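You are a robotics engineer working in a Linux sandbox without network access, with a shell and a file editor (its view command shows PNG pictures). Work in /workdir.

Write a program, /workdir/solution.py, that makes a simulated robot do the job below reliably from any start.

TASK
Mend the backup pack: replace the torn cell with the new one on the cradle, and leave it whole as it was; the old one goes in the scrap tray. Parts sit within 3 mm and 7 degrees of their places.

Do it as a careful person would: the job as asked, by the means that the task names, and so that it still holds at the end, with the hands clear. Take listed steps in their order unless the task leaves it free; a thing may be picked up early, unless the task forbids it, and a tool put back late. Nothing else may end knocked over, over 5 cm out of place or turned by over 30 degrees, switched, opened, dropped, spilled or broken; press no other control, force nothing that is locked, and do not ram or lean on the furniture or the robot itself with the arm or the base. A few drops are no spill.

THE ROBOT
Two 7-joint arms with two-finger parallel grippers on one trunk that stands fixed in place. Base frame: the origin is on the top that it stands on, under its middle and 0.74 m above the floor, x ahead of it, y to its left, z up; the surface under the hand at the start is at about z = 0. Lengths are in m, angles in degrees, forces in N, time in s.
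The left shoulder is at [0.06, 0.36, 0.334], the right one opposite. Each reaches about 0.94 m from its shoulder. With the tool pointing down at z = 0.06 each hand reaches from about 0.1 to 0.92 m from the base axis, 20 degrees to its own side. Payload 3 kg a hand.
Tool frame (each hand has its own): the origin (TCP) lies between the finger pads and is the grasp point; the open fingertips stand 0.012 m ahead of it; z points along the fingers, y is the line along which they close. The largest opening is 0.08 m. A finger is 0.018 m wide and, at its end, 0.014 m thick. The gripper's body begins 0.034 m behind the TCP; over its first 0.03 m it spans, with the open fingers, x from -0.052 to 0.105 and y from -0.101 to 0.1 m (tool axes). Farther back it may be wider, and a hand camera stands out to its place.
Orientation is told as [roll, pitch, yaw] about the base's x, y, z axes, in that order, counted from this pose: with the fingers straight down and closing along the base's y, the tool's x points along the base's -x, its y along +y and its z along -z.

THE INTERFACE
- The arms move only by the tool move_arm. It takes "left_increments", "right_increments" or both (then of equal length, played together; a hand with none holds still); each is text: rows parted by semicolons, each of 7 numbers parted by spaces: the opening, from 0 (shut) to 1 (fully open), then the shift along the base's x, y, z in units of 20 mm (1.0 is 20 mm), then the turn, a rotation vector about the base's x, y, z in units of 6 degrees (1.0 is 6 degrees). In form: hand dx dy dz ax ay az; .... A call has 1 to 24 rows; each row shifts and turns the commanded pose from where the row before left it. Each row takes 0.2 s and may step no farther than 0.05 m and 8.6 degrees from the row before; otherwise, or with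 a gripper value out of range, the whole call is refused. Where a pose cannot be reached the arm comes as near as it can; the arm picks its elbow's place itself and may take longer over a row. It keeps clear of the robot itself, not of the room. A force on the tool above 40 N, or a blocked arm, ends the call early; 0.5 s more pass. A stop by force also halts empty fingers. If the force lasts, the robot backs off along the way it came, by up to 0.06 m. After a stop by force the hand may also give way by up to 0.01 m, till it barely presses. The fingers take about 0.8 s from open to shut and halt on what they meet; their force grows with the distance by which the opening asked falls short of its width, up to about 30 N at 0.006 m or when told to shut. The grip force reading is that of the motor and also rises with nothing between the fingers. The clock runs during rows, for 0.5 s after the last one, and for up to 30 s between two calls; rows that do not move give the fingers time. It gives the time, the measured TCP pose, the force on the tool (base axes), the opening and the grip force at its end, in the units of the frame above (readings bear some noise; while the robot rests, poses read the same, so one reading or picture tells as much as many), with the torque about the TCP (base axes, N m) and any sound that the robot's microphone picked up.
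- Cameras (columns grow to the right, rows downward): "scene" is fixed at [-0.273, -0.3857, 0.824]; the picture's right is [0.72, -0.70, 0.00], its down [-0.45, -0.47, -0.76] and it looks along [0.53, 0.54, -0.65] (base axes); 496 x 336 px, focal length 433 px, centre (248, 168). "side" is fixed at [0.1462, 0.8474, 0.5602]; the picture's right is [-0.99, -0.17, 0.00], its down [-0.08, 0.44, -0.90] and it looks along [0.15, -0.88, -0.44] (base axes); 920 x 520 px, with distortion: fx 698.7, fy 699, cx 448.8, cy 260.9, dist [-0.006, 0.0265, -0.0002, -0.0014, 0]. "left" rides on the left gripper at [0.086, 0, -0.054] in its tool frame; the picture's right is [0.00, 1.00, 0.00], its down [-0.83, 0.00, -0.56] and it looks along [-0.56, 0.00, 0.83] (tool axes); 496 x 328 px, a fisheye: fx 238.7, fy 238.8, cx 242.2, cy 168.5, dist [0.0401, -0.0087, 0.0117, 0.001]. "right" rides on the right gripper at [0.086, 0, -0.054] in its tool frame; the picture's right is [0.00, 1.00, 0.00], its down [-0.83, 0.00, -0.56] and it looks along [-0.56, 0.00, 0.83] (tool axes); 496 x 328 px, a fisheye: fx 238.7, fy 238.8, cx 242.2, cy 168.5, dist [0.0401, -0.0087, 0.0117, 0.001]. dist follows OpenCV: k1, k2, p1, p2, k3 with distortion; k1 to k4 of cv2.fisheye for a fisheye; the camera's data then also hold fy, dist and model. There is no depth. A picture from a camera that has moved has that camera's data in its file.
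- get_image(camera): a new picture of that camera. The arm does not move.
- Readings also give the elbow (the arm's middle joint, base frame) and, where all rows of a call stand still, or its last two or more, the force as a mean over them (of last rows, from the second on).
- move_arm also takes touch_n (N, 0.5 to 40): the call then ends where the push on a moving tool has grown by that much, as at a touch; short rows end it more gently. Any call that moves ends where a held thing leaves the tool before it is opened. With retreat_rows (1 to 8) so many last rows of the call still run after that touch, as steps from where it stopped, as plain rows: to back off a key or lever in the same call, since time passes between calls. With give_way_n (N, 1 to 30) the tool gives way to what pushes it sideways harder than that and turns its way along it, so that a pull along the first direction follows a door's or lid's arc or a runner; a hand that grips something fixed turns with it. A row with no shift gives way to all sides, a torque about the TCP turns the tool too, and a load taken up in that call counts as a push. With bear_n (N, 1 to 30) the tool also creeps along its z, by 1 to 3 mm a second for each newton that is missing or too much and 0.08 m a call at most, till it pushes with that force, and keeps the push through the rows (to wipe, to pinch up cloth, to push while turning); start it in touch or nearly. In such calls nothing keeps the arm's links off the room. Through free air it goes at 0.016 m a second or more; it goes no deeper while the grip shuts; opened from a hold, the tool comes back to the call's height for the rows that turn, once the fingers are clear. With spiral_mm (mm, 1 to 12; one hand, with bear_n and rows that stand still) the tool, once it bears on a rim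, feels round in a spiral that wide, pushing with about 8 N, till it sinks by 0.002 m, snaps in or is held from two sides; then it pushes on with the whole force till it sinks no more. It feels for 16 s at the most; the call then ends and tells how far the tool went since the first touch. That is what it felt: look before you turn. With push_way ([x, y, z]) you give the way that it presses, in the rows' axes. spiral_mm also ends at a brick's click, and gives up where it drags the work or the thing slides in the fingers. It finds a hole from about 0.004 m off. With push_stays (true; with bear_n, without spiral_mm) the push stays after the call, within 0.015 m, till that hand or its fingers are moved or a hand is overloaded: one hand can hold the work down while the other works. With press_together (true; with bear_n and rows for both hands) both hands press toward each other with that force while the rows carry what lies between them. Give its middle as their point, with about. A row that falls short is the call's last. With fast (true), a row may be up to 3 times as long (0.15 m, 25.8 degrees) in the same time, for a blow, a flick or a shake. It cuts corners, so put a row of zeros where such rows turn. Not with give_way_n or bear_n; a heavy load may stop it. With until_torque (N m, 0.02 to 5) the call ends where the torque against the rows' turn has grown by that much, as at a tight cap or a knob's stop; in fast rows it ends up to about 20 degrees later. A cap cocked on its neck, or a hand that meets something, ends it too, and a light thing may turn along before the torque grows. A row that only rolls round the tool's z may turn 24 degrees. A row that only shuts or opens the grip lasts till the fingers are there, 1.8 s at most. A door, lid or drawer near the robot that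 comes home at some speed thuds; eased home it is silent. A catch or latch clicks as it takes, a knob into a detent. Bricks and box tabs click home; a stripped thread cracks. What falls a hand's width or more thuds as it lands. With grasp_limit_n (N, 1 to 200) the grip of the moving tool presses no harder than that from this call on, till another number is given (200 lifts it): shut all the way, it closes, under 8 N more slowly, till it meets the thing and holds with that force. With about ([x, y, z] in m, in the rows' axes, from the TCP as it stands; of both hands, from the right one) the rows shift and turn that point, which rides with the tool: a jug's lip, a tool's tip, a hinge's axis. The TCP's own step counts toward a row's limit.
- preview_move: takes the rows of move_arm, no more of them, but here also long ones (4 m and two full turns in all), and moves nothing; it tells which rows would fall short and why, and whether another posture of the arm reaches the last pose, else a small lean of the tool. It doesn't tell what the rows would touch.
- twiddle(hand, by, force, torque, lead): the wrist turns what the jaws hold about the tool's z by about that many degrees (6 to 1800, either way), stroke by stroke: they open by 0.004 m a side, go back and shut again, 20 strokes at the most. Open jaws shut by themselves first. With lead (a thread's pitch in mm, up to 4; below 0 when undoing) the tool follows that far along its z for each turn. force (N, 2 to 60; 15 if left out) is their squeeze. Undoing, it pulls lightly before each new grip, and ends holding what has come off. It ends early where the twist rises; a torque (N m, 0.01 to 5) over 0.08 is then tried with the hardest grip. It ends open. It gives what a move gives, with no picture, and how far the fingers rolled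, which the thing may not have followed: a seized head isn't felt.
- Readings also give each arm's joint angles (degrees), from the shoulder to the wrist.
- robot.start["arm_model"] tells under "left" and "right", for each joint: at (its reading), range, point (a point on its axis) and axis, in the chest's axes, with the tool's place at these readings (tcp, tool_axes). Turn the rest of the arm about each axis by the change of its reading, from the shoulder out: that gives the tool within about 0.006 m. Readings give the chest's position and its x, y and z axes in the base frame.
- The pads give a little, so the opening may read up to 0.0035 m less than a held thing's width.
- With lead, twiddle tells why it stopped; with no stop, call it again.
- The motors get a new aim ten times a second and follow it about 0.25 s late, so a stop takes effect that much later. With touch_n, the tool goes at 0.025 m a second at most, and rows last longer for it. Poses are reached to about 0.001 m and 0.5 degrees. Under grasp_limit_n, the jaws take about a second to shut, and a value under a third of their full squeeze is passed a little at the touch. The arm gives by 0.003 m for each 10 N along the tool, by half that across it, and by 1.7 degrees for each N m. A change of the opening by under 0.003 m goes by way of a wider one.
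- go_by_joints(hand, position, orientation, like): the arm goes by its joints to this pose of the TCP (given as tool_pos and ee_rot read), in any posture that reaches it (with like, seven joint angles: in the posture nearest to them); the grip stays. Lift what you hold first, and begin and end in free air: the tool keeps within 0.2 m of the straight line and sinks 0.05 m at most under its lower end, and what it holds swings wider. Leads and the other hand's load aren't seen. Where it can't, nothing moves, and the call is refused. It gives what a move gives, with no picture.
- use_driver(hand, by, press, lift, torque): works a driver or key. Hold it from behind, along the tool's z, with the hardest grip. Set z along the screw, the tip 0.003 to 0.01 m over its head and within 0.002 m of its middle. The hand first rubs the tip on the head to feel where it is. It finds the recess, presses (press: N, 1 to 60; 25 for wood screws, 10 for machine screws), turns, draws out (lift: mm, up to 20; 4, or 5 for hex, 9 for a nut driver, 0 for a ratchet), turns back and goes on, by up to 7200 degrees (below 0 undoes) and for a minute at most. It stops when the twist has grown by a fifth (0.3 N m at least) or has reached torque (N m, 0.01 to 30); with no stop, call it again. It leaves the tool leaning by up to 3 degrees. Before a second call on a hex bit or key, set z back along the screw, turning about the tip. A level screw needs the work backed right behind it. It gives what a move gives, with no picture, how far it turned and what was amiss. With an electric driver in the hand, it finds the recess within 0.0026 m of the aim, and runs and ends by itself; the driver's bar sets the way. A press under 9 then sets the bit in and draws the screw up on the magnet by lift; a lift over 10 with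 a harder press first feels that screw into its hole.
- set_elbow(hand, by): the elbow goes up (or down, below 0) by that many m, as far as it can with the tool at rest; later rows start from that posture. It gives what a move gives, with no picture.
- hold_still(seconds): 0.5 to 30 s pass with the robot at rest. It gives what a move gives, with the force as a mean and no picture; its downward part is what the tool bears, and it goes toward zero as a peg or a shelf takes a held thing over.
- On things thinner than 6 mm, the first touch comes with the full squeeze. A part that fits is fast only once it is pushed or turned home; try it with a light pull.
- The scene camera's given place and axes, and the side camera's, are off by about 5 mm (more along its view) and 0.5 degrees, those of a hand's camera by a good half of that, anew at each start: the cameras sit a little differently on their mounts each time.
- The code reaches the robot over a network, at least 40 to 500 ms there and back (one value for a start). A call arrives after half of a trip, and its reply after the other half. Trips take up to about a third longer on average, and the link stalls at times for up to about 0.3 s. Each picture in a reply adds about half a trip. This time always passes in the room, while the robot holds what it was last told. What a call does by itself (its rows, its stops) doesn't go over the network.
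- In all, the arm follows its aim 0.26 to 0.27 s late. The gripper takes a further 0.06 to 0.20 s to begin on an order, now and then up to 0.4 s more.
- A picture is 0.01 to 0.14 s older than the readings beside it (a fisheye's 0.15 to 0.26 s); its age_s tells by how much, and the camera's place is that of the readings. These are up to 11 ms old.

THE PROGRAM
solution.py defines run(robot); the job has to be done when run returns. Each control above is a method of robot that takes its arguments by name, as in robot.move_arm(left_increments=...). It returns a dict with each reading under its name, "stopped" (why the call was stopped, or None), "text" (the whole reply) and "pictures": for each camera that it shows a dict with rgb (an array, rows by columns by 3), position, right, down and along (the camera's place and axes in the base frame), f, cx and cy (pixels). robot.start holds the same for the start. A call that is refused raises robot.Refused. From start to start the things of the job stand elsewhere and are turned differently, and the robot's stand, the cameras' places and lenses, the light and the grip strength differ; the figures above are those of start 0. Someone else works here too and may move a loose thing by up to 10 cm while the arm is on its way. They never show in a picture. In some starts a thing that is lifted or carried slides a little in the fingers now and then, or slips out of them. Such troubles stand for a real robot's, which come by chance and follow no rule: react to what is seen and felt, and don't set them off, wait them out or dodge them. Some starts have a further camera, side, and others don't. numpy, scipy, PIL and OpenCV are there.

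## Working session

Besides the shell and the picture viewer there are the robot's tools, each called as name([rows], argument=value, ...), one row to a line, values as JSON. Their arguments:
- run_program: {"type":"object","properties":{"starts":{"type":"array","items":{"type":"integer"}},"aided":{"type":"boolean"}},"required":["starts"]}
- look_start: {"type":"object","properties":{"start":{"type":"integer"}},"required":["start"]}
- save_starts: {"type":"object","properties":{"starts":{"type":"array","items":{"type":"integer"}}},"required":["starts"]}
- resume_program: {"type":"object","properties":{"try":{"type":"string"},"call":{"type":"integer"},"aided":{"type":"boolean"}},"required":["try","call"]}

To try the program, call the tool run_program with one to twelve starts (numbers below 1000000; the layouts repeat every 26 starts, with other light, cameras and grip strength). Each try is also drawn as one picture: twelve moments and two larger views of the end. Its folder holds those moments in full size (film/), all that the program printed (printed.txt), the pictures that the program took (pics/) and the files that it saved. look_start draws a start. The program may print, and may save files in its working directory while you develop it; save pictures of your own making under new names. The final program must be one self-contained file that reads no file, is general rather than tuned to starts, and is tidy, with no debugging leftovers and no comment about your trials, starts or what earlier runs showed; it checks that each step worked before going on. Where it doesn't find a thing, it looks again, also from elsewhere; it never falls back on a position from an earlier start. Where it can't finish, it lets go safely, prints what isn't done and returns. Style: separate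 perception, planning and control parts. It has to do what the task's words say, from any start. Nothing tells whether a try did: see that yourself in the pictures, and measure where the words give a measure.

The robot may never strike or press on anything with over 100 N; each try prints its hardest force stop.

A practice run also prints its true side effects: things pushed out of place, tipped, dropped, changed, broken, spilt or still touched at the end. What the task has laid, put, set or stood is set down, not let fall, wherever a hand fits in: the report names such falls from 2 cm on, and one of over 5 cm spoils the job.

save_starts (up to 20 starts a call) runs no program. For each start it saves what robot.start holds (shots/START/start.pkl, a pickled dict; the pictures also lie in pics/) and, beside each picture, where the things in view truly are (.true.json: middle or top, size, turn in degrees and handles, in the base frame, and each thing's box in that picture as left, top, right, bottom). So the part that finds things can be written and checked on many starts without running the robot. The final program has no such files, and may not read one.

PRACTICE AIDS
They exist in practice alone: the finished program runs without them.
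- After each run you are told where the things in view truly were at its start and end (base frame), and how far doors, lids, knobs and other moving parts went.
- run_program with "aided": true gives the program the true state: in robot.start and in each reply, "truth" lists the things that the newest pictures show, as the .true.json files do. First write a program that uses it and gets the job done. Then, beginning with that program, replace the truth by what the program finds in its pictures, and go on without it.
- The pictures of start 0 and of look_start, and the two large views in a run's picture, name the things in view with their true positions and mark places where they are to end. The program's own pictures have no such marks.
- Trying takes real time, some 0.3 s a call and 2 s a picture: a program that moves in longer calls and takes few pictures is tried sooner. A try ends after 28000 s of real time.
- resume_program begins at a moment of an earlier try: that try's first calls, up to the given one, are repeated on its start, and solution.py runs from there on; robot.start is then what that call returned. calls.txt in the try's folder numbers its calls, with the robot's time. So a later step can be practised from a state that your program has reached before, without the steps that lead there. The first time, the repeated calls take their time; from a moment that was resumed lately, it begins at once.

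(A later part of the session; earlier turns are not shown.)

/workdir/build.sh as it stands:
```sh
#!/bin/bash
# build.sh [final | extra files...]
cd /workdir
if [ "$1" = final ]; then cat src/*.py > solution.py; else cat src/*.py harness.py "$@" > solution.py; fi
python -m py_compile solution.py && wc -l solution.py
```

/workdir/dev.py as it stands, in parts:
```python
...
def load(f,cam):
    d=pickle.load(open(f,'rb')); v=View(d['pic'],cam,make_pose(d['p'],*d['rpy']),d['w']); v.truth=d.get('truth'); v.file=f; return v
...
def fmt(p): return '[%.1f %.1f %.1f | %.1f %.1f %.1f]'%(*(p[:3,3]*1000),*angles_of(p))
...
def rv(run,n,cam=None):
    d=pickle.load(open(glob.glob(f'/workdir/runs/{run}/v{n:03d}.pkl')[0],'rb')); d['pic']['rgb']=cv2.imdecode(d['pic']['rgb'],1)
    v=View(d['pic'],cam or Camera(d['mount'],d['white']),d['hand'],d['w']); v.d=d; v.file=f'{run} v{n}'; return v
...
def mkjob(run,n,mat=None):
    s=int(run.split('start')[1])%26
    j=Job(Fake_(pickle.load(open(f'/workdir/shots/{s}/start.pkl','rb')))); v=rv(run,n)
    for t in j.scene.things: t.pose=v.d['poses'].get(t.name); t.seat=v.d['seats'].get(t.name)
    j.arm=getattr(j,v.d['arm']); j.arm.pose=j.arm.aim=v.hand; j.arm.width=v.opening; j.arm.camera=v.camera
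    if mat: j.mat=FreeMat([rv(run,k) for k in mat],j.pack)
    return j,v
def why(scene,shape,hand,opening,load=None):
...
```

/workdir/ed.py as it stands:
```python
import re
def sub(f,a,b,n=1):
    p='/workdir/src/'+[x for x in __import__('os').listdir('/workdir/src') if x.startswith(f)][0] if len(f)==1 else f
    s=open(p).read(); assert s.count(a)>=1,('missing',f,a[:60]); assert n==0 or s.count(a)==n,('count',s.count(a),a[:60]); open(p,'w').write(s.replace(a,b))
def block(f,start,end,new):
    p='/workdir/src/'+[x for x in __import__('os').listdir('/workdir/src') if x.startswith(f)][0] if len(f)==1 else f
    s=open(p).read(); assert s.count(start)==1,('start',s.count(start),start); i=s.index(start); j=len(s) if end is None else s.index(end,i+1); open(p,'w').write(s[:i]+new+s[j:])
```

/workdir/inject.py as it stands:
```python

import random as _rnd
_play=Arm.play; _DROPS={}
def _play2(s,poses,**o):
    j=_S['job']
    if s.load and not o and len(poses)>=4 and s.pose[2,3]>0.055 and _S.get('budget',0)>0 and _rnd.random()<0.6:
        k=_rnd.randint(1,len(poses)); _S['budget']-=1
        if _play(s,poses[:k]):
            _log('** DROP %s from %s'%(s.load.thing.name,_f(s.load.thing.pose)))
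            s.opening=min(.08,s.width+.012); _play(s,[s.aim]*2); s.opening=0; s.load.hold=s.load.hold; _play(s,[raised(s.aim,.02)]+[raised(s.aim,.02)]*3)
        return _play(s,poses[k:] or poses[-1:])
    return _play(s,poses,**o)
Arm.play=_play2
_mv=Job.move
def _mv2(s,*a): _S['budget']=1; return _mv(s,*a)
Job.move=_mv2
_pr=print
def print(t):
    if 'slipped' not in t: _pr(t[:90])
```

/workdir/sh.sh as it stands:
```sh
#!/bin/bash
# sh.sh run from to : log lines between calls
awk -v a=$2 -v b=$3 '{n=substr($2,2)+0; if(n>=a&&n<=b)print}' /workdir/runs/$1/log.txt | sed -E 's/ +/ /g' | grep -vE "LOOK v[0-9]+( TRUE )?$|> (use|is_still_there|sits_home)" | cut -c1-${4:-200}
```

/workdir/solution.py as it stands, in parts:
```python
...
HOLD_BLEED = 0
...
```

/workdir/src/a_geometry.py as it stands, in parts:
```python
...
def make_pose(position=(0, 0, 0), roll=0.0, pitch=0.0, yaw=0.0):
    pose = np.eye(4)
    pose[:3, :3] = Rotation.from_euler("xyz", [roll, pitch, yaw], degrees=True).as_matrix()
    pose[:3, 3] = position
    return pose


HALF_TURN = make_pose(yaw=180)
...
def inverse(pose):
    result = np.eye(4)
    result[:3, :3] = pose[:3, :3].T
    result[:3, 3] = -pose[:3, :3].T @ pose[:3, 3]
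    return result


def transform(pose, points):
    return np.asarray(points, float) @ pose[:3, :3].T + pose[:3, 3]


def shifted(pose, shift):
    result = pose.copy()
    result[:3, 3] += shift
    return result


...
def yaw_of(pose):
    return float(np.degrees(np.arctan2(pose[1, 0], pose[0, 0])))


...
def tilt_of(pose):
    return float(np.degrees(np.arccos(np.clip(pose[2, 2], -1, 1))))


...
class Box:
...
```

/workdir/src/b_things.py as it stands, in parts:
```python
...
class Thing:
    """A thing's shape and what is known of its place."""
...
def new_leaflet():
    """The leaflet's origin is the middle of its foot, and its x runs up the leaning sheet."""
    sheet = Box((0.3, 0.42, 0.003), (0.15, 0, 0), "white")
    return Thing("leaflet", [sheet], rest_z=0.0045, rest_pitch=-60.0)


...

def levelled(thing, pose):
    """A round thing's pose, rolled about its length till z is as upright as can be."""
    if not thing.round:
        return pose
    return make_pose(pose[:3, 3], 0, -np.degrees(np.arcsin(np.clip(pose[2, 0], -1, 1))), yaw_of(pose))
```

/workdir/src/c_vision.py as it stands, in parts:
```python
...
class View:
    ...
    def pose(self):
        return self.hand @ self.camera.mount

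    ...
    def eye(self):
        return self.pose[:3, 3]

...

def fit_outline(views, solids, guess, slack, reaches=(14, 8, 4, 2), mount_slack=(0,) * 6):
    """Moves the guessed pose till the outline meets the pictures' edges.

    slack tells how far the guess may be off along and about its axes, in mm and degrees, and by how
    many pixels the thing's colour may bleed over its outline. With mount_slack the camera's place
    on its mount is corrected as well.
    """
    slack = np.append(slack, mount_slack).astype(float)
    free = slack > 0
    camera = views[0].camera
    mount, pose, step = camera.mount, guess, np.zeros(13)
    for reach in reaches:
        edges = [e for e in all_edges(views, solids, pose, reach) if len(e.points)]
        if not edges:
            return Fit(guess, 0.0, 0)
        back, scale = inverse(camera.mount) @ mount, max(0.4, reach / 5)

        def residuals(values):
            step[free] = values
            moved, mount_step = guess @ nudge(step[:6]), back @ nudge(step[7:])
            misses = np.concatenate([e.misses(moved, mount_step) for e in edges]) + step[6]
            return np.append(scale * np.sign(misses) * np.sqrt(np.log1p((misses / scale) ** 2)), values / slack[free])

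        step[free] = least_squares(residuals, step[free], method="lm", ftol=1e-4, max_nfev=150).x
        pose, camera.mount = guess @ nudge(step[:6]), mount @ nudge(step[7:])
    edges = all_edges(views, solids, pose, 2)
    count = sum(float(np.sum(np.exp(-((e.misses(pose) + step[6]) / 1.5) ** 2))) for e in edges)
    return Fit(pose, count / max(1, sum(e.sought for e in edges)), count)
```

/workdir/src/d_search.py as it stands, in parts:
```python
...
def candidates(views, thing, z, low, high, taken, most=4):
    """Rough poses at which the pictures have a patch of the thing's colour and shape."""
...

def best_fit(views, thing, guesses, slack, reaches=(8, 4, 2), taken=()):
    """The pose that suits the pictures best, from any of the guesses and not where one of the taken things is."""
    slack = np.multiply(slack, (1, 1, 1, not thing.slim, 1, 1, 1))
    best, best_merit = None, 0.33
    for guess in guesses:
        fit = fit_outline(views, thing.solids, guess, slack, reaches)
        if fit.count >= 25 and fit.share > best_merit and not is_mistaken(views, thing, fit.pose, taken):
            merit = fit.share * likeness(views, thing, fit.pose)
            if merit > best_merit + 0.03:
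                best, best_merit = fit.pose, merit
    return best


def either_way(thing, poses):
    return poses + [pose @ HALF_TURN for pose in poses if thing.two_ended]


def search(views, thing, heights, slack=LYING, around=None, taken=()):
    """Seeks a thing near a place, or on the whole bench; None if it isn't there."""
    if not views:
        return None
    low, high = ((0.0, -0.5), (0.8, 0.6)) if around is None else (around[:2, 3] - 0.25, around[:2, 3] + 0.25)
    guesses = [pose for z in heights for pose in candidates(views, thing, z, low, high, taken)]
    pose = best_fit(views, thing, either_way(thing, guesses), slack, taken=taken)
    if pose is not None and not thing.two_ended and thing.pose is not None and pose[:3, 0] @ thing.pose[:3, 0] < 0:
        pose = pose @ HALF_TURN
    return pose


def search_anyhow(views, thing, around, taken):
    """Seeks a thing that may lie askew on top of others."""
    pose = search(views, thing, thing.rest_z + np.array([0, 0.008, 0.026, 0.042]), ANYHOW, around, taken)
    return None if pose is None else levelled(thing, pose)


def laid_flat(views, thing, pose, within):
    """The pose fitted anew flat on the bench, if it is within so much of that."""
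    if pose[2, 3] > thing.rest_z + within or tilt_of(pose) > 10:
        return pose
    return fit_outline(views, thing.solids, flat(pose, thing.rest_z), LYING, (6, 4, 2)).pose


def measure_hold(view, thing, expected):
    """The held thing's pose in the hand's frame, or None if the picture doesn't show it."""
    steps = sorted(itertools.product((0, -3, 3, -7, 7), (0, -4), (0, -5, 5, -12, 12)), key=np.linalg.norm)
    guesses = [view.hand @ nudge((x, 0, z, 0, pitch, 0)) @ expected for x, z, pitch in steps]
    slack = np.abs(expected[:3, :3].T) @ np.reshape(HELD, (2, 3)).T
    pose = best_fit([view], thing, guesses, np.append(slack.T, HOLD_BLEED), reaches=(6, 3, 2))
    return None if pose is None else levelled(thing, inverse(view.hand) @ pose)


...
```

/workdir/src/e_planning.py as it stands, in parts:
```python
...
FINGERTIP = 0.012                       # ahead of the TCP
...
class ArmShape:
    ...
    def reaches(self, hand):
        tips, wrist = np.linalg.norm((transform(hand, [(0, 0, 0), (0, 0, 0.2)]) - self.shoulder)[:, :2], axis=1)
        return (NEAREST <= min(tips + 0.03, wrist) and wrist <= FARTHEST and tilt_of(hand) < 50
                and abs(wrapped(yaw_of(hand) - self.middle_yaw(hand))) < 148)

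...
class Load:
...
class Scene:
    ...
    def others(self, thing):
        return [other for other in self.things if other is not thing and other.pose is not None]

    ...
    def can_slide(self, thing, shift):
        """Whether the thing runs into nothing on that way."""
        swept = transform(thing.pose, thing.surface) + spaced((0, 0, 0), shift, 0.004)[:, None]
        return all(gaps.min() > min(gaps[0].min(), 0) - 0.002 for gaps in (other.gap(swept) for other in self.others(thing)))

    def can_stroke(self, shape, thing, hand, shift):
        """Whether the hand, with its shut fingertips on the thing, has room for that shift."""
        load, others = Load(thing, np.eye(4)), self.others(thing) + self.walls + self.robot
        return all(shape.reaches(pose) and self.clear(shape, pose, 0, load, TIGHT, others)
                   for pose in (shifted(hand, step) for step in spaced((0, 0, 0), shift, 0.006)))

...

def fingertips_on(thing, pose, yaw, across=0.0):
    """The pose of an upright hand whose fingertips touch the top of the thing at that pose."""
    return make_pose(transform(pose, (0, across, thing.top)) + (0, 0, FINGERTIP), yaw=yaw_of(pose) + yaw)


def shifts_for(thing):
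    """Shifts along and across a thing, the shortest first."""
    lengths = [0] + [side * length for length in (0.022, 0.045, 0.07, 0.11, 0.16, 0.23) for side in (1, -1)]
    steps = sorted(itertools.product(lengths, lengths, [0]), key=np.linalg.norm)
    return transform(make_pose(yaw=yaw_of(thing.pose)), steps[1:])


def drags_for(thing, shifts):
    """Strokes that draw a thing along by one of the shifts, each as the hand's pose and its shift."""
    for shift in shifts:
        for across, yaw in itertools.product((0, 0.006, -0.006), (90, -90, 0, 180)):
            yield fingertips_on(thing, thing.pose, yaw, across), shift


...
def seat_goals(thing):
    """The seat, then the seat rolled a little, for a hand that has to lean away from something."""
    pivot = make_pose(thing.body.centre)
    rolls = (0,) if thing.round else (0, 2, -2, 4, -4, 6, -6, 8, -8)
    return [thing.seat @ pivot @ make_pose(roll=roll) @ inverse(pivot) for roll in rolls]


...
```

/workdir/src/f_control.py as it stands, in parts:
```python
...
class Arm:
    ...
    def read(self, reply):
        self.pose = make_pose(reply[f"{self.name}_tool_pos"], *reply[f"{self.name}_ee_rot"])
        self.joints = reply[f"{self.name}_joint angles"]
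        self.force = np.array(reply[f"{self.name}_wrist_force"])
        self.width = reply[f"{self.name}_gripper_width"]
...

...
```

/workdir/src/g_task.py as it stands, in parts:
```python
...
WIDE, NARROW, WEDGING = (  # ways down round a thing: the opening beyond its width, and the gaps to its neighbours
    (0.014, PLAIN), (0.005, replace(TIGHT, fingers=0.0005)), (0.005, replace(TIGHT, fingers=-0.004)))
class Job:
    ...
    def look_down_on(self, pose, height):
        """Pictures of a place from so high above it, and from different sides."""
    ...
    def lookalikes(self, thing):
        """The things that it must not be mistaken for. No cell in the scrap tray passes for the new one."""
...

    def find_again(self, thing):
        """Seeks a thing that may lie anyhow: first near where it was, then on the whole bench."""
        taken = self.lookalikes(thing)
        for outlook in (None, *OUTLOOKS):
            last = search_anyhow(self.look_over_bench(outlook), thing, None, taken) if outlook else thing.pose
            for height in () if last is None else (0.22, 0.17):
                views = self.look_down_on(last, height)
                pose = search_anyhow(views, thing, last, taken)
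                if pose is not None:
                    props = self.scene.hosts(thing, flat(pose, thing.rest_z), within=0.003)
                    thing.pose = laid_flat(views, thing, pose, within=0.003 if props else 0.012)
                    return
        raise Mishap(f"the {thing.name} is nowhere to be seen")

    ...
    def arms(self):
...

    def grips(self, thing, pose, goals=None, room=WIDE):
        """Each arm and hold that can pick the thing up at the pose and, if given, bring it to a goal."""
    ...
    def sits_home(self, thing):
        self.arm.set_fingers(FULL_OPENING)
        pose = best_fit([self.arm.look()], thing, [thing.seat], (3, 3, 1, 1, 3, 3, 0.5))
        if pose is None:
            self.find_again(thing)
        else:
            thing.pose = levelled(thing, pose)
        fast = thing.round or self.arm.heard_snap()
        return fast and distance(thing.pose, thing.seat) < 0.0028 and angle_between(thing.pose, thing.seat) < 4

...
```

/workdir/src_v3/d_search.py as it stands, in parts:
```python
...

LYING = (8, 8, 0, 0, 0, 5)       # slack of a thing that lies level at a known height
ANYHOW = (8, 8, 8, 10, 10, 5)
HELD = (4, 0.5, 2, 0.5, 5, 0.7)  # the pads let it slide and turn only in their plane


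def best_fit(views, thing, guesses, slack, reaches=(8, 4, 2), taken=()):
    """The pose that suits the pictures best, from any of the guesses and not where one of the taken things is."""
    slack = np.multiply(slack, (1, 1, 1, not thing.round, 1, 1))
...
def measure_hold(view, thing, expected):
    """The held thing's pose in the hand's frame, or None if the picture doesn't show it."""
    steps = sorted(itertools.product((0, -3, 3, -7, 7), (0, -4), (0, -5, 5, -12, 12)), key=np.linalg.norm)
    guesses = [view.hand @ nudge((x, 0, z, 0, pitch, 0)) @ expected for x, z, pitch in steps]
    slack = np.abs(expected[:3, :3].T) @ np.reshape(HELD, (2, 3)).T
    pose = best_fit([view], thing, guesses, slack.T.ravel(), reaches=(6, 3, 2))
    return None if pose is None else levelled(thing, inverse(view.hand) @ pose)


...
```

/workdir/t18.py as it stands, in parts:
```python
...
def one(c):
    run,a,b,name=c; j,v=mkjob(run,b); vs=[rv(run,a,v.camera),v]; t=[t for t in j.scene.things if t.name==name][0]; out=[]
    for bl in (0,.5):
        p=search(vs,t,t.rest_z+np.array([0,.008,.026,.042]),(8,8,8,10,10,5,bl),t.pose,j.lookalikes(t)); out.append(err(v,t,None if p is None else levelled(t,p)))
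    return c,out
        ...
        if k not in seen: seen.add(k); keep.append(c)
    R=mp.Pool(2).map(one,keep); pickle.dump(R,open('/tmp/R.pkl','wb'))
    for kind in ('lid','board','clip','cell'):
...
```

```bash
cd /workdir && python - <<'EOF'
from dev import *
j,v=mkjob('024_start141',42); t=j.clips[1]; print([(o.name,fmt(o.pose)) for o in (t,j.board,j.lid,j.leaflet,j.tray)])
for s in shifts_for(t):
    if j.scene.can_slide(t,s) and np.linalg.norm(s)>.1:
        p=shifted(t.pose,.9*s); print(s.round(3)[:2],[any(j.grips(t,p,None,r)) for r in (WIDE,NARROW)],any(j.scene.can_stroke(a.shape,t,h,s) for h,_ in drags_for(t,[s]) for a in j.arms()),why(j.scene,j.right.shape,p,.026,Load(t,np.eye(4))))
EOF
```

```text
[('far clip', '[336.1 62.2 13.3 | 0.0 0.0 91.1]'), ('board', '[384.1 -221.1 15.0 | 0.0 0.0 90.1]'), ('lid', '[280.4 258.3 65.0 | 0.0 0.0 90.4]'), ('leaflet', '[373.2 120.9 5.7 | 0.1 -60.0 -9.1]'), ('scrap tray', '[202.7 -200.2 0.0 | 0.0 0.0 89.5]')]
[0.11  0.002] [False, False] False ['leaflet-arm[1] -43', 'leaflet-hand[51] -1', 'leaflet-tips[107] 2']
[ 0.002 -0.11 ] [False, False] False ['leaflet-hand[69] -1', 'leaflet-tips[4] -1', 'leaflet-load[9] -1', 'pack-hand[58] 1', 'pack-tips[88] 3']
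[0.11  0.024] [False, False] False ['leaflet-arm[1] -40', 'leaflet-hand[80] -1', 'leaflet-tips[107] -1']
[ 0.11 -0.02] [False, False] False ['leaflet-arm[1] -46', 'leaflet-hand[471] -1']
[0.02 0.11] [False, False] False ['leaflet-hand[131] -1', 'leaflet-tips[24] -1', 'lid-hand[108] -3', 'lid-tips[104] -4']
[-0.02 -0.11] [False, False] False ['leaflet-hand[367] -1', 'leaflet-tips[18] 1', 'pack-hand[56] 1', 'pack-tips[57] -1', 'cell 1-tips[88] 2']
[ 0.024 -0.11 ] [False, False] False ['leaflet-arm[0] 0', 'leaflet-hand[152] -1', 'leaflet-tips[53] 3', 'leaflet-load[27] -1', 'pack-hand[58] 2']
[0.109 0.047] [False, False] False ['leaflet-arm[1] -37', 'leaflet-hand[412] -1', 'leaflet-tips[95] -1']
[ 0.111 -0.043] [False, False] False ['leaflet-arm[1] -49', 'leaflet-hand[231] -1']
[0.043 0.111] [False, False] False ['leaflet-hand[146] -1', 'leaflet-tips[34] -1', 'leaflet-load[3] -1', 'lid-hand[112] -3', 'lid-tips[106] -0']
[ 0.047 -0.109] [False, False] False ['leaflet-arm[0] -18', 'leaflet-hand[475] -1', 'leaflet-tips[73] -1']
[0.109 0.072] [False, False] False ['leaflet-arm[1] -33', 'leaflet-hand[513] -1', 'leaflet-tips[106] -1']
[ 0.111 -0.068] [False, False] False ['leaflet-arm[1] -47', 'leaflet-hand[182] -1']
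[0.068 0.111] [False, False] False ['leaflet-arm[0] -7', 'leaflet-hand[73] -1', 'leaflet-tips[61] -1', 'leaflet-load[39] -1', 'lid-hand[114] -3']
[ 0.072 -0.109] [False, False] False ['leaflet-arm[1] -27', 'leaflet-hand[174] -1', 'leaflet-tips[89] -1']
[0.108 0.112] [False, False] False ['leaflet-arm[1] -28', 'leaflet-hand[512] -1', 'leaflet-tips[93] -1', 'lid-hand[118] 1']
[ 0.112 -0.108] [False, False] False ['leaflet-arm[1] -41', 'leaflet-hand[187] -1']
[0.16  0.003] [False, False] False ['leaflet-arm[2] -38', 'leaflet-hand[427] -1']
[ 0.003 -0.16 ] [False, False] False ['leaflet-hand[387] -1', 'leaflet-tips[11] -1', 'leaflet-load[25] -1']
[0.16  0.025] [False, False] False ['leaflet-arm[2] -41', 'leaflet-hand[240] -1']
[ 0.16  -0.019] [False, False] False ['leaflet-arm[3] -39', 'leaflet-hand[191] -1']
[0.019 0.16 ] [False, False] False ['leaflet-hand[130] -1', 'leaflet-tips[18] 4', 'lid-hand[434] -3', 'lid-tips[94] -17']
[-0.019 -0.16 ] [False, True] False ['leaflet-hand[97] -1', 'leaflet-tips[13] -1', 'pack-tips[69] 3']
[ 0.025 -0.16 ] [False, False] False ['leaflet-arm[0] -7', 'leaflet-hand[73] -1', 'leaflet-tips[61] -1', 'leaflet-load[39] -1', 'board-load[0] 1']
[0.159 0.048] [False, False] False ['leaflet-arm[2] -44', 'leaflet-hand[426] -1']
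[ 0.161 -0.042] [False, False] False ['leaflet-arm[3] -42', 'leaflet-hand[88] -1']
[0.042 0.161] [False, False] False ['leaflet-hand[39] -1', 'leaflet-tips[50] -1', 'leaflet-load[5] -1', 'lid-hand[22] -3', 'lid-tips[106] -1']
[ 0.048 -0.159] [False, False] False ['leaflet-arm[0] -24', 'leaflet-hand[490] -1', 'leaflet-tips[96] -1', 'board-load[0] 1']
[0.159 0.073] [False, False] False ['leaflet-arm[2] -47', 'leaflet-hand[352] -1']
[ 0.161 -0.067] [False, False] False ['leaflet-arm[3] -46', 'leaflet-hand[242] -1']
[0.067 0.161] [False, False] False ['leaflet-arm[0] 0', 'leaflet-hand[152] -1', 'leaflet-tips[53] 3', 'leaflet-load[27] -1', 'lid-hand[24] -3']
[ 0.073 -0.159] [False, False] False ['leaflet-arm[1] -34', 'leaflet-hand[346] -1', 'leaflet-tips[106] 0', 'board-load[0] 1']
[0.158 0.113] [False, False] False ['leaflet-arm[2] -46', 'leaflet-hand[238] -1']
[ 0.162 -0.107] [False, False] False ['leaflet-arm[3] -48', 'leaflet-hand[201] -1']
[0.107 0.162] [False, False] False ['leaflet-arm[0] -31', 'leaflet-hand[77] -1', 'leaflet-tips[92] -1', 'lid-hand[118] 1']
[ 0.113 -0.158] [False, False] False ['leaflet-arm[2] -45', 'leaflet-hand[309] -1', 'near clip-load[0] -0']
[0.157 0.163] [False, False] False ['leaflet-arm[1] -40', 'leaflet-hand[179] -1']
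[ 0.163 -0.157] [False, False] False ['leaflet-arm[3] -41', 'leaflet-hand[357] -1']
[0.23  0.004] [False, False] False ['leaflet-arm[5] -53', 'leaflet-hand[451] 3']
[ 0.004 -0.23 ] [True, True] False ['leaflet-arm[0] 1', 'leaflet-hand[500] 4', 'leaflet-load[41] -1', 'board-tips[0] -0']
[0.23  0.026] [False, False] False ['leaflet-arm[5] -52', 'leaflet-hand[451] -0']
[ 0.23  -0.018] [False, False] False ['leaflet-arm[5] -55']
[-0.018 -0.23 ] [True, True] False []
[ 0.026 -0.23 ] [True, True] False ['leaflet-arm[0] -16', 'leaflet-hand[502] 0', 'board-tips[0] -0', 'board-load[0] 1']
[0.229 0.049] [False, False] False ['leaflet-arm[5] -50', 'leaflet-hand[361] -1']
[ 0.231 -0.041] [False, False] False ['leaflet-arm[5] -56']
[0.041 0.231] [False, False] False ['leaflet-hand[380] -1', 'leaflet-tips[30] -1', 'lid-hand[22] -3', 'lid-tips[106] -2']
[0.229 0.074] [False, False] False ['leaflet-arm[5] -48', 'leaflet-hand[285] -1']
[ 0.231 -0.066] [False, False] False ['leaflet-arm[5] -55']
[0.066 0.231] [False, False] False ['leaflet-hand[387] -1', 'leaflet-tips[23] -1', 'leaflet-load[7] -1', 'lid-hand[24] -3']
[ 0.074 -0.229] [True, True] False ['leaflet-arm[0] -10', 'leaflet-hand[518] -0', 'board-tips[54] -0', 'board-load[2] 1']
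[0.228 0.114] [False, False] False ['leaflet-arm[5] -45', 'leaflet-hand[322] -1']
[ 0.232 -0.106] [False, False] False ['leaflet-arm[5] -52']
[0.106 0.232] [False, False] False ['leaflet-arm[0] -21', 'leaflet-hand[404] -1', 'leaflet-tips[80] -1', 'lid-hand[118] -0']
[ 0.114 -0.228] [False, False] False ['leaflet-arm[2] -8', 'board-tips[63] 2', 'near clip-tips[3] 2', 'near clip-load[0] -0']
[0.227 0.164] [False, False] False ['leaflet-arm[4] -46', 'leaflet-hand[279] -1']
[ 0.233 -0.156] [False, False] False ['leaflet-arm[5] -39']
[0.156 0.233] [False, False] False ['leaflet-arm[1] -49', 'leaflet-hand[52] -1']
[ 0.164 -0.227] [True, True] False ['leaflet-arm[3] -12']
[0.226 0.234] [False, False] False ['leaflet-arm[4] -46', 'leaflet-hand[244] -1']
[ 0.234 -0.226] [True, True] False ['leaflet-arm[10] -32']
```

```bash
cd /workdir && python - <<'EOF'
from ed import *
block('e','def fingertips_on','def shifts_for','''def fingertips_on(thing, pose, yaw, across=0.0, pitch=0.0):
    """The pose of a hand whose fingertips touch the top of the thing at that pose."""
    return make_pose(transform(pose, (0, across, thing.top)) + (0, 0, FINGERTIP), 0, pitch, yaw_of(pose) + yaw)


''')
sub('e','''        for across, yaw in itertools.product((0, 0.006, -0.006), (90, -90, 0, 180)):
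            yield fingertips_on(thing, thing.pose, yaw, across), shift
''','''        for pitch, across, yaw in itertools.product((0, 25), (0, 0.006, -0.006), (90, -90, 0, 180)):
            yield fingertips_on(thing, thing.pose, yaw, across, pitch), shift
''')
sub('b','''    return Thing("leaflet", [sheet], rest_z''','''    with_stand = Box((0.3, 0.42, 0.03), (0.15, 0, -0.0135))
    return Thing("leaflet", [sheet], [with_stand], rest_z''')
EOF
cat >> dev.py <<'EOF'
def trydrag(j,t):
    import time; t0=time.time(); sh=(s for s in shifts_for(t) if j.scene.can_slide(t,s) and any(j.grips(t,shifted(t.pose,.9*s))))
    print(next(((a.name,fmt(h),s.round(3)) for h,s in drags_for(t,sh) for a in j.arms() if j.scene.can_stroke(a.shape,t,h,s)),None),round(time.time()-t0,1))
def trygrips(j,t): print([ (g[0].name+fmt(inverse(g[1].hold)) if g else None) for g in [next(j.grips(t,t.pose,None,r),None) for r in (WIDE,NARROW,WEDGING)]])
EOF
python - <<'EOF'
from dev import *
j,v=mkjob('024_start141',42); trydrag(j,j.clips[1])
EOF
sed -i 's/v(\\d+),v(\\d+)\\), /v(\\d+),v\\d+,v(\\d+)\\), /; s/vs=\[rv(run,a,v.camera),v\]/vs=[rv(run,a,v.camera),rv(run,a+1,v.camera),v]/; s/cases(\[.015.,.016.\])/cases(["024"])/' t18.py; time OMP_NUM_THREADS=1 python t18.py
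```

```text
None 2.5
lid 0 6 of 9 mean dz 0.0 p80 [0.3 0.3 0.3 0.3] max [0.6 0.5 1.  0.4]
lid 1 7 of 9 mean dz -0.3 p80 [0.5 0.5 1.2 0.5] max [ 1.8  0.5 16.7 17. ]
board 0 17 of 17 mean dz -0.9 p80 [0.4 0.4 1.2 1.3] max [ 5.3  0.9  3.9 15.2]
board 1 17 of 17 mean dz -1.5 p80 [0.5 0.4 1.7 1.2] max [ 5.3  0.8  3.8 15.1]
clip 0 32 of 34 mean dz 0.6 p80 [0.5 0.6 1.3 0.6] max [132.6 180.5  15.2  19.3]
clip 1 32 of 34 mean dz 0.2 p80 [0.4 0.5 1.9 0.8] max [133.3 181.   16.   18.3]
cell 0 24 of 26 mean dz -0.8 p80 [0.6 0.6 1.4 1.5] max [8.5 6.5 3.  3.6]
cell 1 24 of 26 mean dz -0.6 p80 [0.6 0.6 1.  0.8] max [8.5 6.3 2.2 1.1]
real	2m50.060s
user	5m28.715s
sys	0m1.113s
```

```bash
cd /workdir && python - <<'EOF'
import pickle,numpy as np
for c,o in pickle.load(open('/tmp/R.pkl','rb')):
    e=o[0]
    if e is None or np.abs(e[:3]).max()>2.5 or abs(e[3])>5: print(c,e and [float(x) for x in e])
from ed import *
s=open('src_v3/c_vision.py').read(); block('c','def fit_outline(',None,s[s.index('def fit_outline('):])
block('d','LYING = ','def best_fit','''LYING = (8, 8, 0, 0, 0, 5)       # slack of a thing that lies level at a known height
ANYHOW = (8, 8, 8, 10, 10, 5)
SEATED = (3, 3, 1, 1, 3, 3)
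HELD = (4, 0.5, 2, 0.5, 5, 0.7)  # the pads let it slide and turn only in their plane


''')
sub('d','not thing.slim, 1, 1, 1))','not thing.slim, 1, 1))')
sub('d','np.append(slack.T, HOLD_BLEED)','slack.T.ravel()')
sub('g','(3, 3, 1, 1, 3, 3, 0.5))','SEATED)')
from dev import *
j,v=mkjob('024_start141',42); t=j.clips[1]; s=np.array([-.018,-.23,0])
for yaw in (90,-90):
  for p in (0,25):
    h=fingertips_on(t,t.pose,yaw,0,p); print(fmt(h),[(a.shape.reaches(h),why(j.scene,a.shape,shifted(h,s*k),0)) for a in j.arms() for k in (.5,)])
print(j.scene.can_slide(t,s))
EOF
```

```text
('024_start133', 32, 34, 'far clip') None
('024_start133', 43, 45, 'torn cell') None
('024_start133', 74, 76, 'near clip') None
('024_start133', 142, 144, 'board') [5.3, -0.1, -3.9, -15.2, 0.021, 30.0]
('024_start135', 110, 112, 'lid') None
('024_start135', 113, 115, 'lid') None
('024_start135', 118, 120, 'lid') None
('024_start147', 32, 34, 'near clip') [132.6, 180.5, -15.2, 8.0, 0.032, 0.0]
('024_start150', 28, 30, 'near clip') [1.1, 0.1, -0.1, -19.3, 0.034, 24.0]
('024_start150', 86, 88, 'torn cell') None
('024_start150', 89, 91, 'torn cell') [-0.0, 1.1, -3.0, 3.6, 0.014, 1.0]
('024_start150', 92, 94, 'torn cell') [-8.5, 6.5, 0.3, -0.4, 0.014, 1.0]
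[336.1 62.2 23.2 | 0.0 0.0 -178.9] [(np.True_, ['leaflet-hand[559] -15']), (np.True_, ['leaflet-hand[559] -15'])]
[336.1 62.2 23.2 | 0.0 25.0 -178.9] [(np.True_, ['leaflet-hand[529] -3', 'pack-hand[506] -2']), (np.True_, ['leaflet-hand[529] -3', 'pack-hand[506] -2'])]
[336.1 62.2 23.2 | 0.0 0.0 1.1] [(np.True_, ['leaflet-hand[500] -7']), (np.True_, ['leaflet-hand[500] -7'])]
[336.1 62.2 23.2 | 0.0 25.0 1.1] [(np.True_, ['leaflet-arm[0] -34', 'leaflet-hand[489] -15']), (np.True_, ['leaflet-arm[0] -32', 'leaflet-hand[489] -15'])]
True
```

```bash
cd /workdir && python - <<'EOF'
from ed import *
block('e','def fingertips_on','def shifts_for','''def fingertips_on(thing, pose, yaw, across=0.0):
    """The pose of an upright hand whose fingertips touch the top of the thing at that pose."""
    return make_pose(transform(pose, (0, across, thing.top)) + (0, 0, FINGERTIP), yaw=yaw_of(pose) + yaw)


''')
sub('e','''        for pitch, across, yaw in itertools.product((0, 25), (0, 0.006, -0.006), (90, -90, 0, 180)):
            yield fingertips_on(thing, thing.pose, yaw, across, pitch), shift
''','''        for across, yaw in itertools.product((0, 0.006, -0.006), (90, -90, 0, 180)):
            yield fingertips_on(thing, thing.pose, yaw, across), shift
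''')
EOF
cat > br.sh <<'EOF'
#!/bin/bash
# br.sh run from to : brief story
./sh.sh $1 $2 $3 260 | grep -E "heard: thud|limit|blocked|DROP|!!|> (press|set_aside|move)|= (search_any|sits_home -> F|stroke|push_home -> F)|choose|hold.*None" | cut -d' ' -f2- | sed -E 's/ r\[[^]]*\]//; s/, (\[[^]]*\]|None), \([a-z0-9 ,]*\)\)//; s/= search_anyhow\(/S/; s/= choose_grip\(\) -> /G/; s/ cpu [0-9.]+//; s/Mishap in //; s/\.0([] |])/\1/g' | grep -v "heard: thud$" | cut -c1-${4:-100}
EOF
chmod +x br.sh; grep -c "search_anyhow.*None" runs/024*/log.txt | tr '\n' ' '; n=$(grep "> move(lid" runs/024_start135/log.txt | tail -1 | awk '{print substr($2,2)}'); ./br.sh 024_start135 $n 999
```

```text
runs/024_start130/log.txt:0 runs/024_start133/log.txt:0 runs/024_start135/log.txt:3 runs/024_start138/log.txt:0 runs/024_start141/log.txt:0 runs/024_start147/log.txt:51 runs/024_start150/log.txt:13 runs/024_start154/log.txt:0 917.4 #693 > move(lid, ., .)
917.4 #694 G(hold[0 0 0|0 0 0],0.028)
934.2 #708 ** DROP lid from [298.4 118.4 142.1|0.2 0.2 89.7]
936.9 #710 !! seat: the lid slipped out of the fingers
949.1 #723 S(v110,v111,v112), lid -> None
965.7 #734 . r n2 p[364.4, 73.2, 96.9] F[-1.6, 0.0, 5.3] w79.8 s-22 ** stopped in row 2 (right hand)
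970.3 #738 S(v113,v114,v115), lid -> None
979.9 #744 S(v116,v117), lid -> [352.3 98.4 80|24.8 0.4 139.5]
991.5 #756 S(v118,v119,v120), lid -> [346.9 91.1 82.2|15.2 0.3 139.6]
991.5 #757 G(hold[0 0 0|0 0 0],0.028)
#772 S(v122,v123,v124), lid -> [351.9 98 80.3|23.8 0.1 139.5]
#773 G(hold[0 0 0|0 0 0],0.028)
#782 !! pick_up: the fingers met something on their way to the lid
#795 S(v126,v127,v128), lid -> [346.9 90.9 83.6|15.3 0.4 139.7]
#796 G(hold[0 0 0|0 0 0],0.028)
#812 S(v130,v131,v132), lid -> [352.3 98.1 80.4|24.3 -0 139.6]
#813 G(hold[0 -0 -5.2|-15 0 0],0.028)
#822 !! pick_up: the fingers met something on their way to the lid
#833 S(v134,v135,v136), lid -> [351.3 96.5 82.2|22.5 0.1 139.7]
#834 G(hold[0 0 -5.2|15 0 0],0.028)
```

```bash
cd /workdir && python - <<'EOF'
from ed import *
block('d','def search(','def laid_flat','''def search(views, thing, heights, slack=LYING, around=None, taken=(), tilts=((0, 0),)):
    """Seeks a thing near a place, or on the whole bench; None if it isn't there."""
    if not views:
        return None
    low, high = ((0.0, -0.5), (0.8, 0.6)) if around is None else (around[:2, 3] - 0.25, around[:2, 3] + 0.25)
    guesses = [tilted(thing, pose, *tilt) for z in heights for pose in candidates(views, thing, z, low, high, taken)
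               for tilt in tilts]
    pose = best_fit(views, thing, either_way(thing, guesses), slack, taken=taken)
    if pose is not None and not thing.two_ended and thing.pose is not None and pose[:3, 0] @ thing.pose[:3, 0] < 0:
        pose = pose @ HALF_TURN
    return pose


def search_anyhow(views, thing, around, taken):
    """Seeks a thing that may lie askew on top of others."""
    heights = thing.rest_z + np.array([0, 0.008, 0.026, 0.042])
    pose = search(views, thing, heights, ANYHOW, around, taken)
    if pose is None or tilt_of(pose) > 8:
        tilts = [(0, 0), (0, 18), (0, -18)] + [(22, 0), (-22, 0)] * (not thing.slim)
        pose = search(views, thing, heights[1:], ANYHOW, around, taken, tilts)
    return None if pose is None else levelled(thing, pose)


''')
sub('b','''def levelled(''','''def tilted(thing, pose, roll, pitch=0.0):
    """The pose, turned about the middle of the thing's body."""
    return pose @ make_pose(thing.body.centre, roll, pitch) @ make_pose(-thing.body.centre)


def levelled(''')
sub('e','''    pivot = make_pose(thing.body.centre)
''','')
sub('e','[thing.seat @ pivot @ make_pose(roll=roll) @ inverse(pivot) for roll in rolls]','[tilted(thing, thing.seat, roll) for roll in rolls]')
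sub('g','''            for height in () if last is None else (0.22, 0.17):
                views = self.look_down_on(last, height)
''','''            for height in () if last is None else (0.21, 0.17):
                views = self.look_down_on(last, height + thing.rest_z)
''')
from dev import *
import time
for run,a,name in (('024_start135',110,'lid'),('024_start135',118,'lid'),('024_start133',142,'board')):
    j,v=mkjob(run,a+2); vs=[rv(run,k,v.camera) for k in range(a,a+3)]; t=getattr(j,name); t0=time.time()
    p=search_anyhow(vs,t,t.pose,j.lookalikes(t)); print(p is not None and fmt(p),time.time()-t0)
EOF
./build.sh inject.py
```

```text
[362.5 110.4 82.5 | 28.9 0.1 115.2] 6.438736200332642
[352.7 98.5 80.8 | 24.8 0.0 139.6] 6.979547739028931
[229.3 -35.0 25.8 | -30.7 -0.1 89.9] 17.844204425811768
1837 solution.py
```

run_program(starts=[164,176,157,162,165,170,177,181], aided=true)

```text
start 164: the program ran to its end; ended at 880 s after 565 calls; force stops 0; side effects: none; picture: runs/025_start164/film.png
truly, at the start (base frame, m): cell middle [0.197, 0.249, 0.017], turned -106.0 degrees; pack lid middle [0.348, 0.02, 0.049], turned -90.0 degrees; scrap top [0.303, -0.2, 0.004], turned -90.0 degrees; pack leaflet middle [0.521, -0.007, 0.133], turned -89.0 degrees; thumb nut middle [0.483, -0.44, 0.007], turned -90.0 degrees; cradle middle [0.197, 0.25, 0.008], turned -106.0 degrees
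truly, at the end (base frame, m): cell middle [0.347, 0.003, 0.017], turned -90.0 degrees; cell middle [0.349, -0.027, 0.017], turned -90.0 degrees; pack lid middle [0.348, 0.02, 0.049], turned -90.0 degrees; torn cell middle [0.303, -0.201, 0.013], turned 46.0 degrees; scrap top [0.303, -0.201, 0.004], turned -90.0 degrees; pack leaflet middle [0.521, -0.007, 0.133], turned -89.0 degrees; scrap tray middle [0.303, -0.201, 0.013], turned -90.0 degrees; cradle middle [0.197, 0.25, 0.008], turned -106.0 degrees
The new cell is in, the pack is closed and the torn cell lies in the scrap tray.

start 176: the program ran to its end; ended at 2411 s after 949 calls; force stops 0; side effects: none; picture: runs/025_start176/film.png
truly, at the start (base frame, m): cell middle [0.223, 0.236, 0.017], turned -88.0 degrees; pack lid middle [0.298, 0.07, 0.049], turned -90.0 degrees; scrap top [0.253, -0.15, 0.004], turned -90.0 degrees; pack leaflet middle [0.504, 0.166, 0.133], turned -84.0 degrees; cradle middle [0.223, 0.237, 0.008], turned -88.0 degrees; scrap tray middle [0.253, -0.15, 0.013], turned -90.0 degrees
truly, at the end (base frame, m): cell middle [0.298, 0.118, 0.017], turned -90.0 degrees; cell middle [0.298, 0.086, 0.017], turned -90.0 degrees; cell middle [0.223, 0.236, 0.017], turned -88.0 degrees; cell middle [0.298, 0.022, 0.017], turned -90.0 degrees; cell clip middle [0.276, 0.07, 0.032], turned -90.0 degrees; cell clip middle [0.32, 0.07, 0.032], turned -90.0 degrees; protection board middle [0.298, 0.07, 0.05], turned -90.0 degrees; pack lid middle [0.111, 0.032, 0.035], turned -70.0 degrees; torn cell middle [0.298, 0.054, 0.017], turned -90.0 degrees; scrap top [0.253, -0.15, 0.004], turned -90.0 degrees; scrap tray middle [0.253, -0.15, 0.013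], turned -90.0 degrees; cradle middle [0.223, 0.237, 0.008], turned -88.0 degrees; pack leaflet middle [0.504, 0.166, 0.133], turned -84.0 degrees
Trying again: the fingers didn't close on the lid.
Trying again: the lid is nowhere to be seen.
Trying again: no hand gets at the lid.
Trying again: no hand gets at the lid.
Trying again: the lid is nowhere to be seen.
Trying again: no hand gets at the lid.
Trying again: no hand gets at the lid.
Trying again: no hand gets at the lid.
Trying again: no hand gets at the lid.
Trying again: the lid is nowhere to be seen.
Trying again: the lid is nowhere to be seen.
Stopped: the lid is nowhere to be seen. Not done: take off the lid; take off the board; ta

start 157: the program ran to its end; ended at 1118 s after 830 calls; force stops 0; side effects: none; picture: runs/025_start157/film.png
truly, at the start (base frame, m): cell middle [0.287, 0.207, 0.017], turned -106.0 degrees; pack lid middle [0.348, -0.03, 0.049], turned -90.0 degrees; scrap top [0.303, -0.25, 0.004], turned -90.0 degrees; pack leaflet middle [0.54, -0.053, 0.133], turned -90.0 degrees; scrap tray middle [0.303, -0.25, 0.013], turned -90.0 degrees; cradle middle [0.288, 0.208, 0.008], turned -106.0 degrees; thumb nut middle [0.483, -0.49, 0.007], turned -90.0 degrees; module cell middle [0.303, -0.488, 0.037], turned 51.0 degrees
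truly, at the end (base frame, m): cell middle [0.348, 0.018, 0.017], turned -90.0 degrees; cell middle [0.348, -0.014, 0.017], turned -90.0 degrees; cell middle [0.347, -0.047, 0.017], turned -90.0 degrees; cell middle [0.349, -0.078, 0.017], turned -90.0 degrees; cell clip middle [0.326, -0.03, 0.032], turned -90.0 degrees; cell clip middle [0.37, -0.03, 0.032], turned -90.0 degrees; protection board middle [0.348, -0.03, 0.05], turned -90.0 degrees; pack lid middle [0.348, -0.03, 0.049], turned -90.0 degrees; torn cell middle [0.303, -0.25, 0.013], turned -90.0 degrees; scrap top [0.303, -0.25, 0.004], turned -90.0 degrees; pack leaflet middle [0.54, -0.053, 0.133], turned -90.0 degrees; scrap tray middle [0.303, -0.25, 0.013], turned -90.0 degrees; cradle middle [0.287, 0.206, 0.008], turned -106.0 degrees
Trying again: there is no place for the near clip.
The new cell is in, the pack is closed and the torn cell lies in the scrap tray.

start 162: the program ran to its end; ended at 1832 s after 1311 calls; force stops 0; side effects: none; picture: runs/025_start162/film.png
truly, at the start (base frame, m): cell middle [0.105, 0.186, 0.017], turned -69.0 degrees; pack lid middle [0.298, 0.02, 0.049], turned -90.0 degrees; scrap top [0.253, -0.2, 0.004], turned -90.0 degrees; pack leaflet middle [0.509, -0.033, 0.133], turned -89.0 degrees; thumb nut middle [0.433, -0.44, 0.007], turned -90.0 degrees; scrap tray middle [0.253, -0.2, 0.013], turned -90.0 degrees; thumb nut middle [0.433, -0.505, 0.007], turned -90.0 degrees; lower holder middle [0.358, -0.475, 0.043], turned -90.0 degrees; module cell middle [0.253, -0.438, 0.037], turned 51.0 degrees
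truly, at the end (base frame, m): cell middle [0.298, 0.068, 0.017], turned -90.0 degrees; cell middle [0.299, 0.036, 0.017], turned -90.0 degrees; cell middle [0.298, 0.004, 0.017], turned 90.0 degrees; cell middle [0.298, -0.028, 0.017], turned -90.0 degrees; cell clip middle [0.276, 0.02, 0.032], turned -90.0 degrees; cell clip middle [0.32, 0.02, 0.032], turned -90.0 degrees; protection board middle [0.298, 0.02, 0.05], turned -90.0 degrees; pack lid middle [0.298, 0.02, 0.049], turned -90.0 degrees; torn cell middle [0.254, -0.203, 0.013], turned -89.0 degrees; scrap top [0.253, -0.202, 0.004], turned -89.0 degrees; pack leaflet middle [0.509, -0.033, 0.133], turned -89.0 degrees; scrap tray middle [0.253, -0.202, 0.013], turned -89.0 degrees; cradle middle [0.105, 0.187, 0.008], turned -69.0 degrees
Trying again: no hand gets at the near clip.
Trying again: the fingers met something on their way to the near clip.
Trying again: the fingers met something on their way to the near clip.
The new cell is in, the pack is closed and the torn cell lies in the scrap tray.

start 165: the program ran to its end; ended at 738 s after 564 calls; force stops 0; side effects: none; picture: runs/025_start165/film.png
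truly, at the start (base frame, m): cell middle [0.164, 0.233, 0.017], turned -67.0 degrees; pack lid middle [0.298, 0.07, 0.049], turned -90.0 degrees; scrap top [0.253, -0.15, 0.004], turned -90.0 degrees; pack leaflet middle [0.538, -0.051, 0.133], turned -102.0 degrees; scrap tray middle [0.253, -0.15, 0.013], turned -90.0 degrees; thumb nut middle [0.433, -0.39, 0.007], turned -90.0 degrees; suction cup middle [0.238, 0.633, 0.018], turned -90.0 degrees
truly, at the end (base frame, m): cell middle [0.298, 0.054, 0.017], turned -90.0 degrees; pack lid middle [0.298, 0.07, 0.049], turned -90.0 degrees; torn cell middle [0.269, -0.139, 0.013], turned -75.0 degrees; scrap top [0.253, -0.15, 0.004], turned -90.0 degrees; pack leaflet middle [0.538, -0.051, 0.133], turned -102.0 degrees; cradle middle [0.164, 0.233, 0.008], turned -68.0 degrees; scrap tray middle [0.253, -0.15, 0.013], turned -90.0 degrees
The new cell is in, the pack is closed and the torn cell lies in the scrap tray.

start 170: the program ran to its end; ended at 987 s after 562 calls; force stops 0; side effects: none; picture: runs/025_start170/film.png
truly, at the start (base frame, m): cell middle [0.279, 0.281, 0.017], turned -106.0 degrees; pack lid middle [0.298, 0.02, 0.049], turned -90.0 degrees; scrap top [0.253, -0.2, 0.004], turned -90.0 degrees; pack leaflet middle [0.512, -0.047, 0.133], turned -77.0 degrees; scrap tray middle [0.253, -0.2, 0.013], turned -90.0 degrees; cradle middle [0.28, 0.282, 0.008], turned -106.0 degrees
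truly, at the end (base frame, m): cell middle [0.298, 0.069, 0.017], turned -90.0 degrees; cell middle [0.298, 0.036, 0.017], turned -90.0 degrees; cell middle [0.299, -0.027, 0.017], turned -90.0 degrees; cell clip middle [0.276, 0.02, 0.032], turned -90.0 degrees; cell clip middle [0.32, 0.02, 0.032], turned -90.0 degrees; protection board middle [0.298, 0.02, 0.05], turned -90.0 degrees; pack lid middle [0.298, 0.02, 0.049], turned -90.0 degrees; torn cell middle [0.253, -0.201, 0.013], turned -90.0 degrees; scrap top [0.253, -0.2, 0.004], turned -90.0 degrees; pack leaflet middle [0.512, -0.047, 0.133], turned -77.0 degrees; scrap tray middle [0.253, -0.2, 0.013], turned -90.0 degrees; cradle middle [0.28, 0.282, 0.008], turned -106.0 degrees
The new cell is in, the pack is closed and the torn cell lies in the scrap tray.

start 177: the program ran to its end; ended at 1947 s after 1573 calls; force stops 6, the hardest at 40 N; side effects: none; picture: runs/025_start177/film.png
truly, at the start (base frame, m): cell middle [0.149, 0.069, 0.017], turned -62.0 degrees; pack lid middle [0.348, -0.03, 0.049], turned -90.0 degrees; scrap top [0.303, -0.25, 0.004], turned -90.0 degrees; thumb nut middle [0.483, -0.49, 0.007], turned -90.0 degrees; pack leaflet middle [0.554, -0.128, 0.133], turned -91.0 degrees; thumb nut middle [0.483, -0.555, 0.007], turned -90.0 degrees; lower holder middle [0.408, -0.525, 0.043], turned -90.0 degrees; module cell middle [0.303, -0.488, 0.037], turned 51.0 degrees; module cell middle [0.303, -0.526, 0.037], turned -43.0 degrees; module cell middle [0.263, -0.488, 0.037], turned -90.0 degrees; module cell middle [0.303, -0.564, 0.037], turned 145.0 degrees; scrap tray middle [0.303, -0.25, 0.013], turned -90.0 degrees; module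 cell middle [0.263, -0.526, 0.037], turned 4.0 degrees; module cell middle [0.303, -0.602, 0.037], turned -121.0 degrees; cell caddy middle [0.283, -0.545, 0.01], turned -90.0 degrees; module cell middle [0.263, -0.564, 0.037], turned -168.0 degrees
truly, at the end (base frame, m): cell middle [0.348, 0.018, 0.017], turned -90.0 degrees; cell middle [0.347, -0.013, 0.017], turned -90.0 degrees; cell middle [0.348, -0.046, 0.017], turned -90.0 degrees; cell middle [0.349, -0.077, 0.017], turned -90.0 degrees; cell clip middle [0.266, 0.142, 0.006], turned -90.0 degrees; cell clip middle [0.37, -0.03, 0.032], turned 90.0 degrees; protection board middle [0.235, -0.039, 0.009], turned -90.0 degrees; pack lid middle [0.43, 0.2, 0.035], turned -90.0 degrees; torn cell middle [0.302, -0.25, 0.013], turned -90.0 degrees; scrap top [0.303, -0.25, 0.004], turned -90.0 degrees; pack leaflet middle [0.554, -0.128, 0.133], turned -91.0 degrees; scrap tray middle [0.303, -0.25, 0.013], turned -90.0 degrees; cradle middle [0.149, 0.069, 0.008], turned -62.0 degrees
Trying again: the far clip doesn't go home.
Trying again: the far clip doesn't go home.
Trying again: the far clip doesn't go home.
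Trying again: the far clip doesn't go home.
Trying again: the far clip doesn't go home.
Trying again: the far clip doesn't go home.
Trying again: the far clip doesn't go home.
Trying again: the far clip doesn't go home.
Stopped: the far clip doesn't go home. Not done: fit the far clip; fit the near clip; fit

start 181: the program ran to its end; ended at 564 s after 280 calls; force stops 0; side effects: none; picture: runs/025_start181/film.png
truly, at the start (base frame, m): cell middle [0.266, 0.364, 0.017], turned -59.0 degrees; pack lid middle [0.298, 0.12, 0.049], turned -90.0 degrees; scrap top [0.253, -0.1, 0.004], turned -90.0 degrees; pack leaflet middle [0.51, 0.245, 0.133], turned -86.0 degrees; cradle middle [0.265, 0.365, 0.008], turned -59.0 degrees; suction cup middle [0.238, 0.683, 0.018], turned -90.0 degrees
truly, at the end (base frame, m): cell middle [0.298, 0.168, 0.017], turned -90.0 degrees; cell middle [0.298, 0.136, 0.017], turned -90.0 degrees; cell middle [0.266, 0.364, 0.017], turned -59.0 degrees; cell middle [0.298, 0.072, 0.017], turned -90.0 degrees; cell clip middle [0.276, 0.12, 0.032], turned -90.0 degrees; cell clip middle [0.32, 0.12, 0.032], turned -90.0 degrees; protection board middle [0.369, 0.076, 0.019], turned -90.0 degrees; pack lid middle [0.145, 0.14, 0.035], turned -90.0 degrees; torn cell middle [0.298, 0.104, 0.017], turned -90.0 degrees; scrap top [0.253, -0.1, 0.004], turned -90.0 degrees; pack leaflet middle [0.51, 0.245, 0.133], turned -86.0 degrees; scrap tray middle [0.253, -0.1, 0.013], turned -90.0 degrees
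Trying again: no hand gets at the board.
Trying again: no hand gets at the board.
Trying again: no hand gets at the board.
Trying again: no hand gets at the board.
Trying again: no hand gets at the board.
Trying again: no hand gets at the board.
Trying again: no hand gets at the board.
Trying again: no hand gets at the board.
Trying again: no hand gets at the board.
Trying again: no hand gets at the board.
Trying again: no hand gets at the board.
Stopped: no hand gets at the board. Not done: take off the board; take off the near clip;
```

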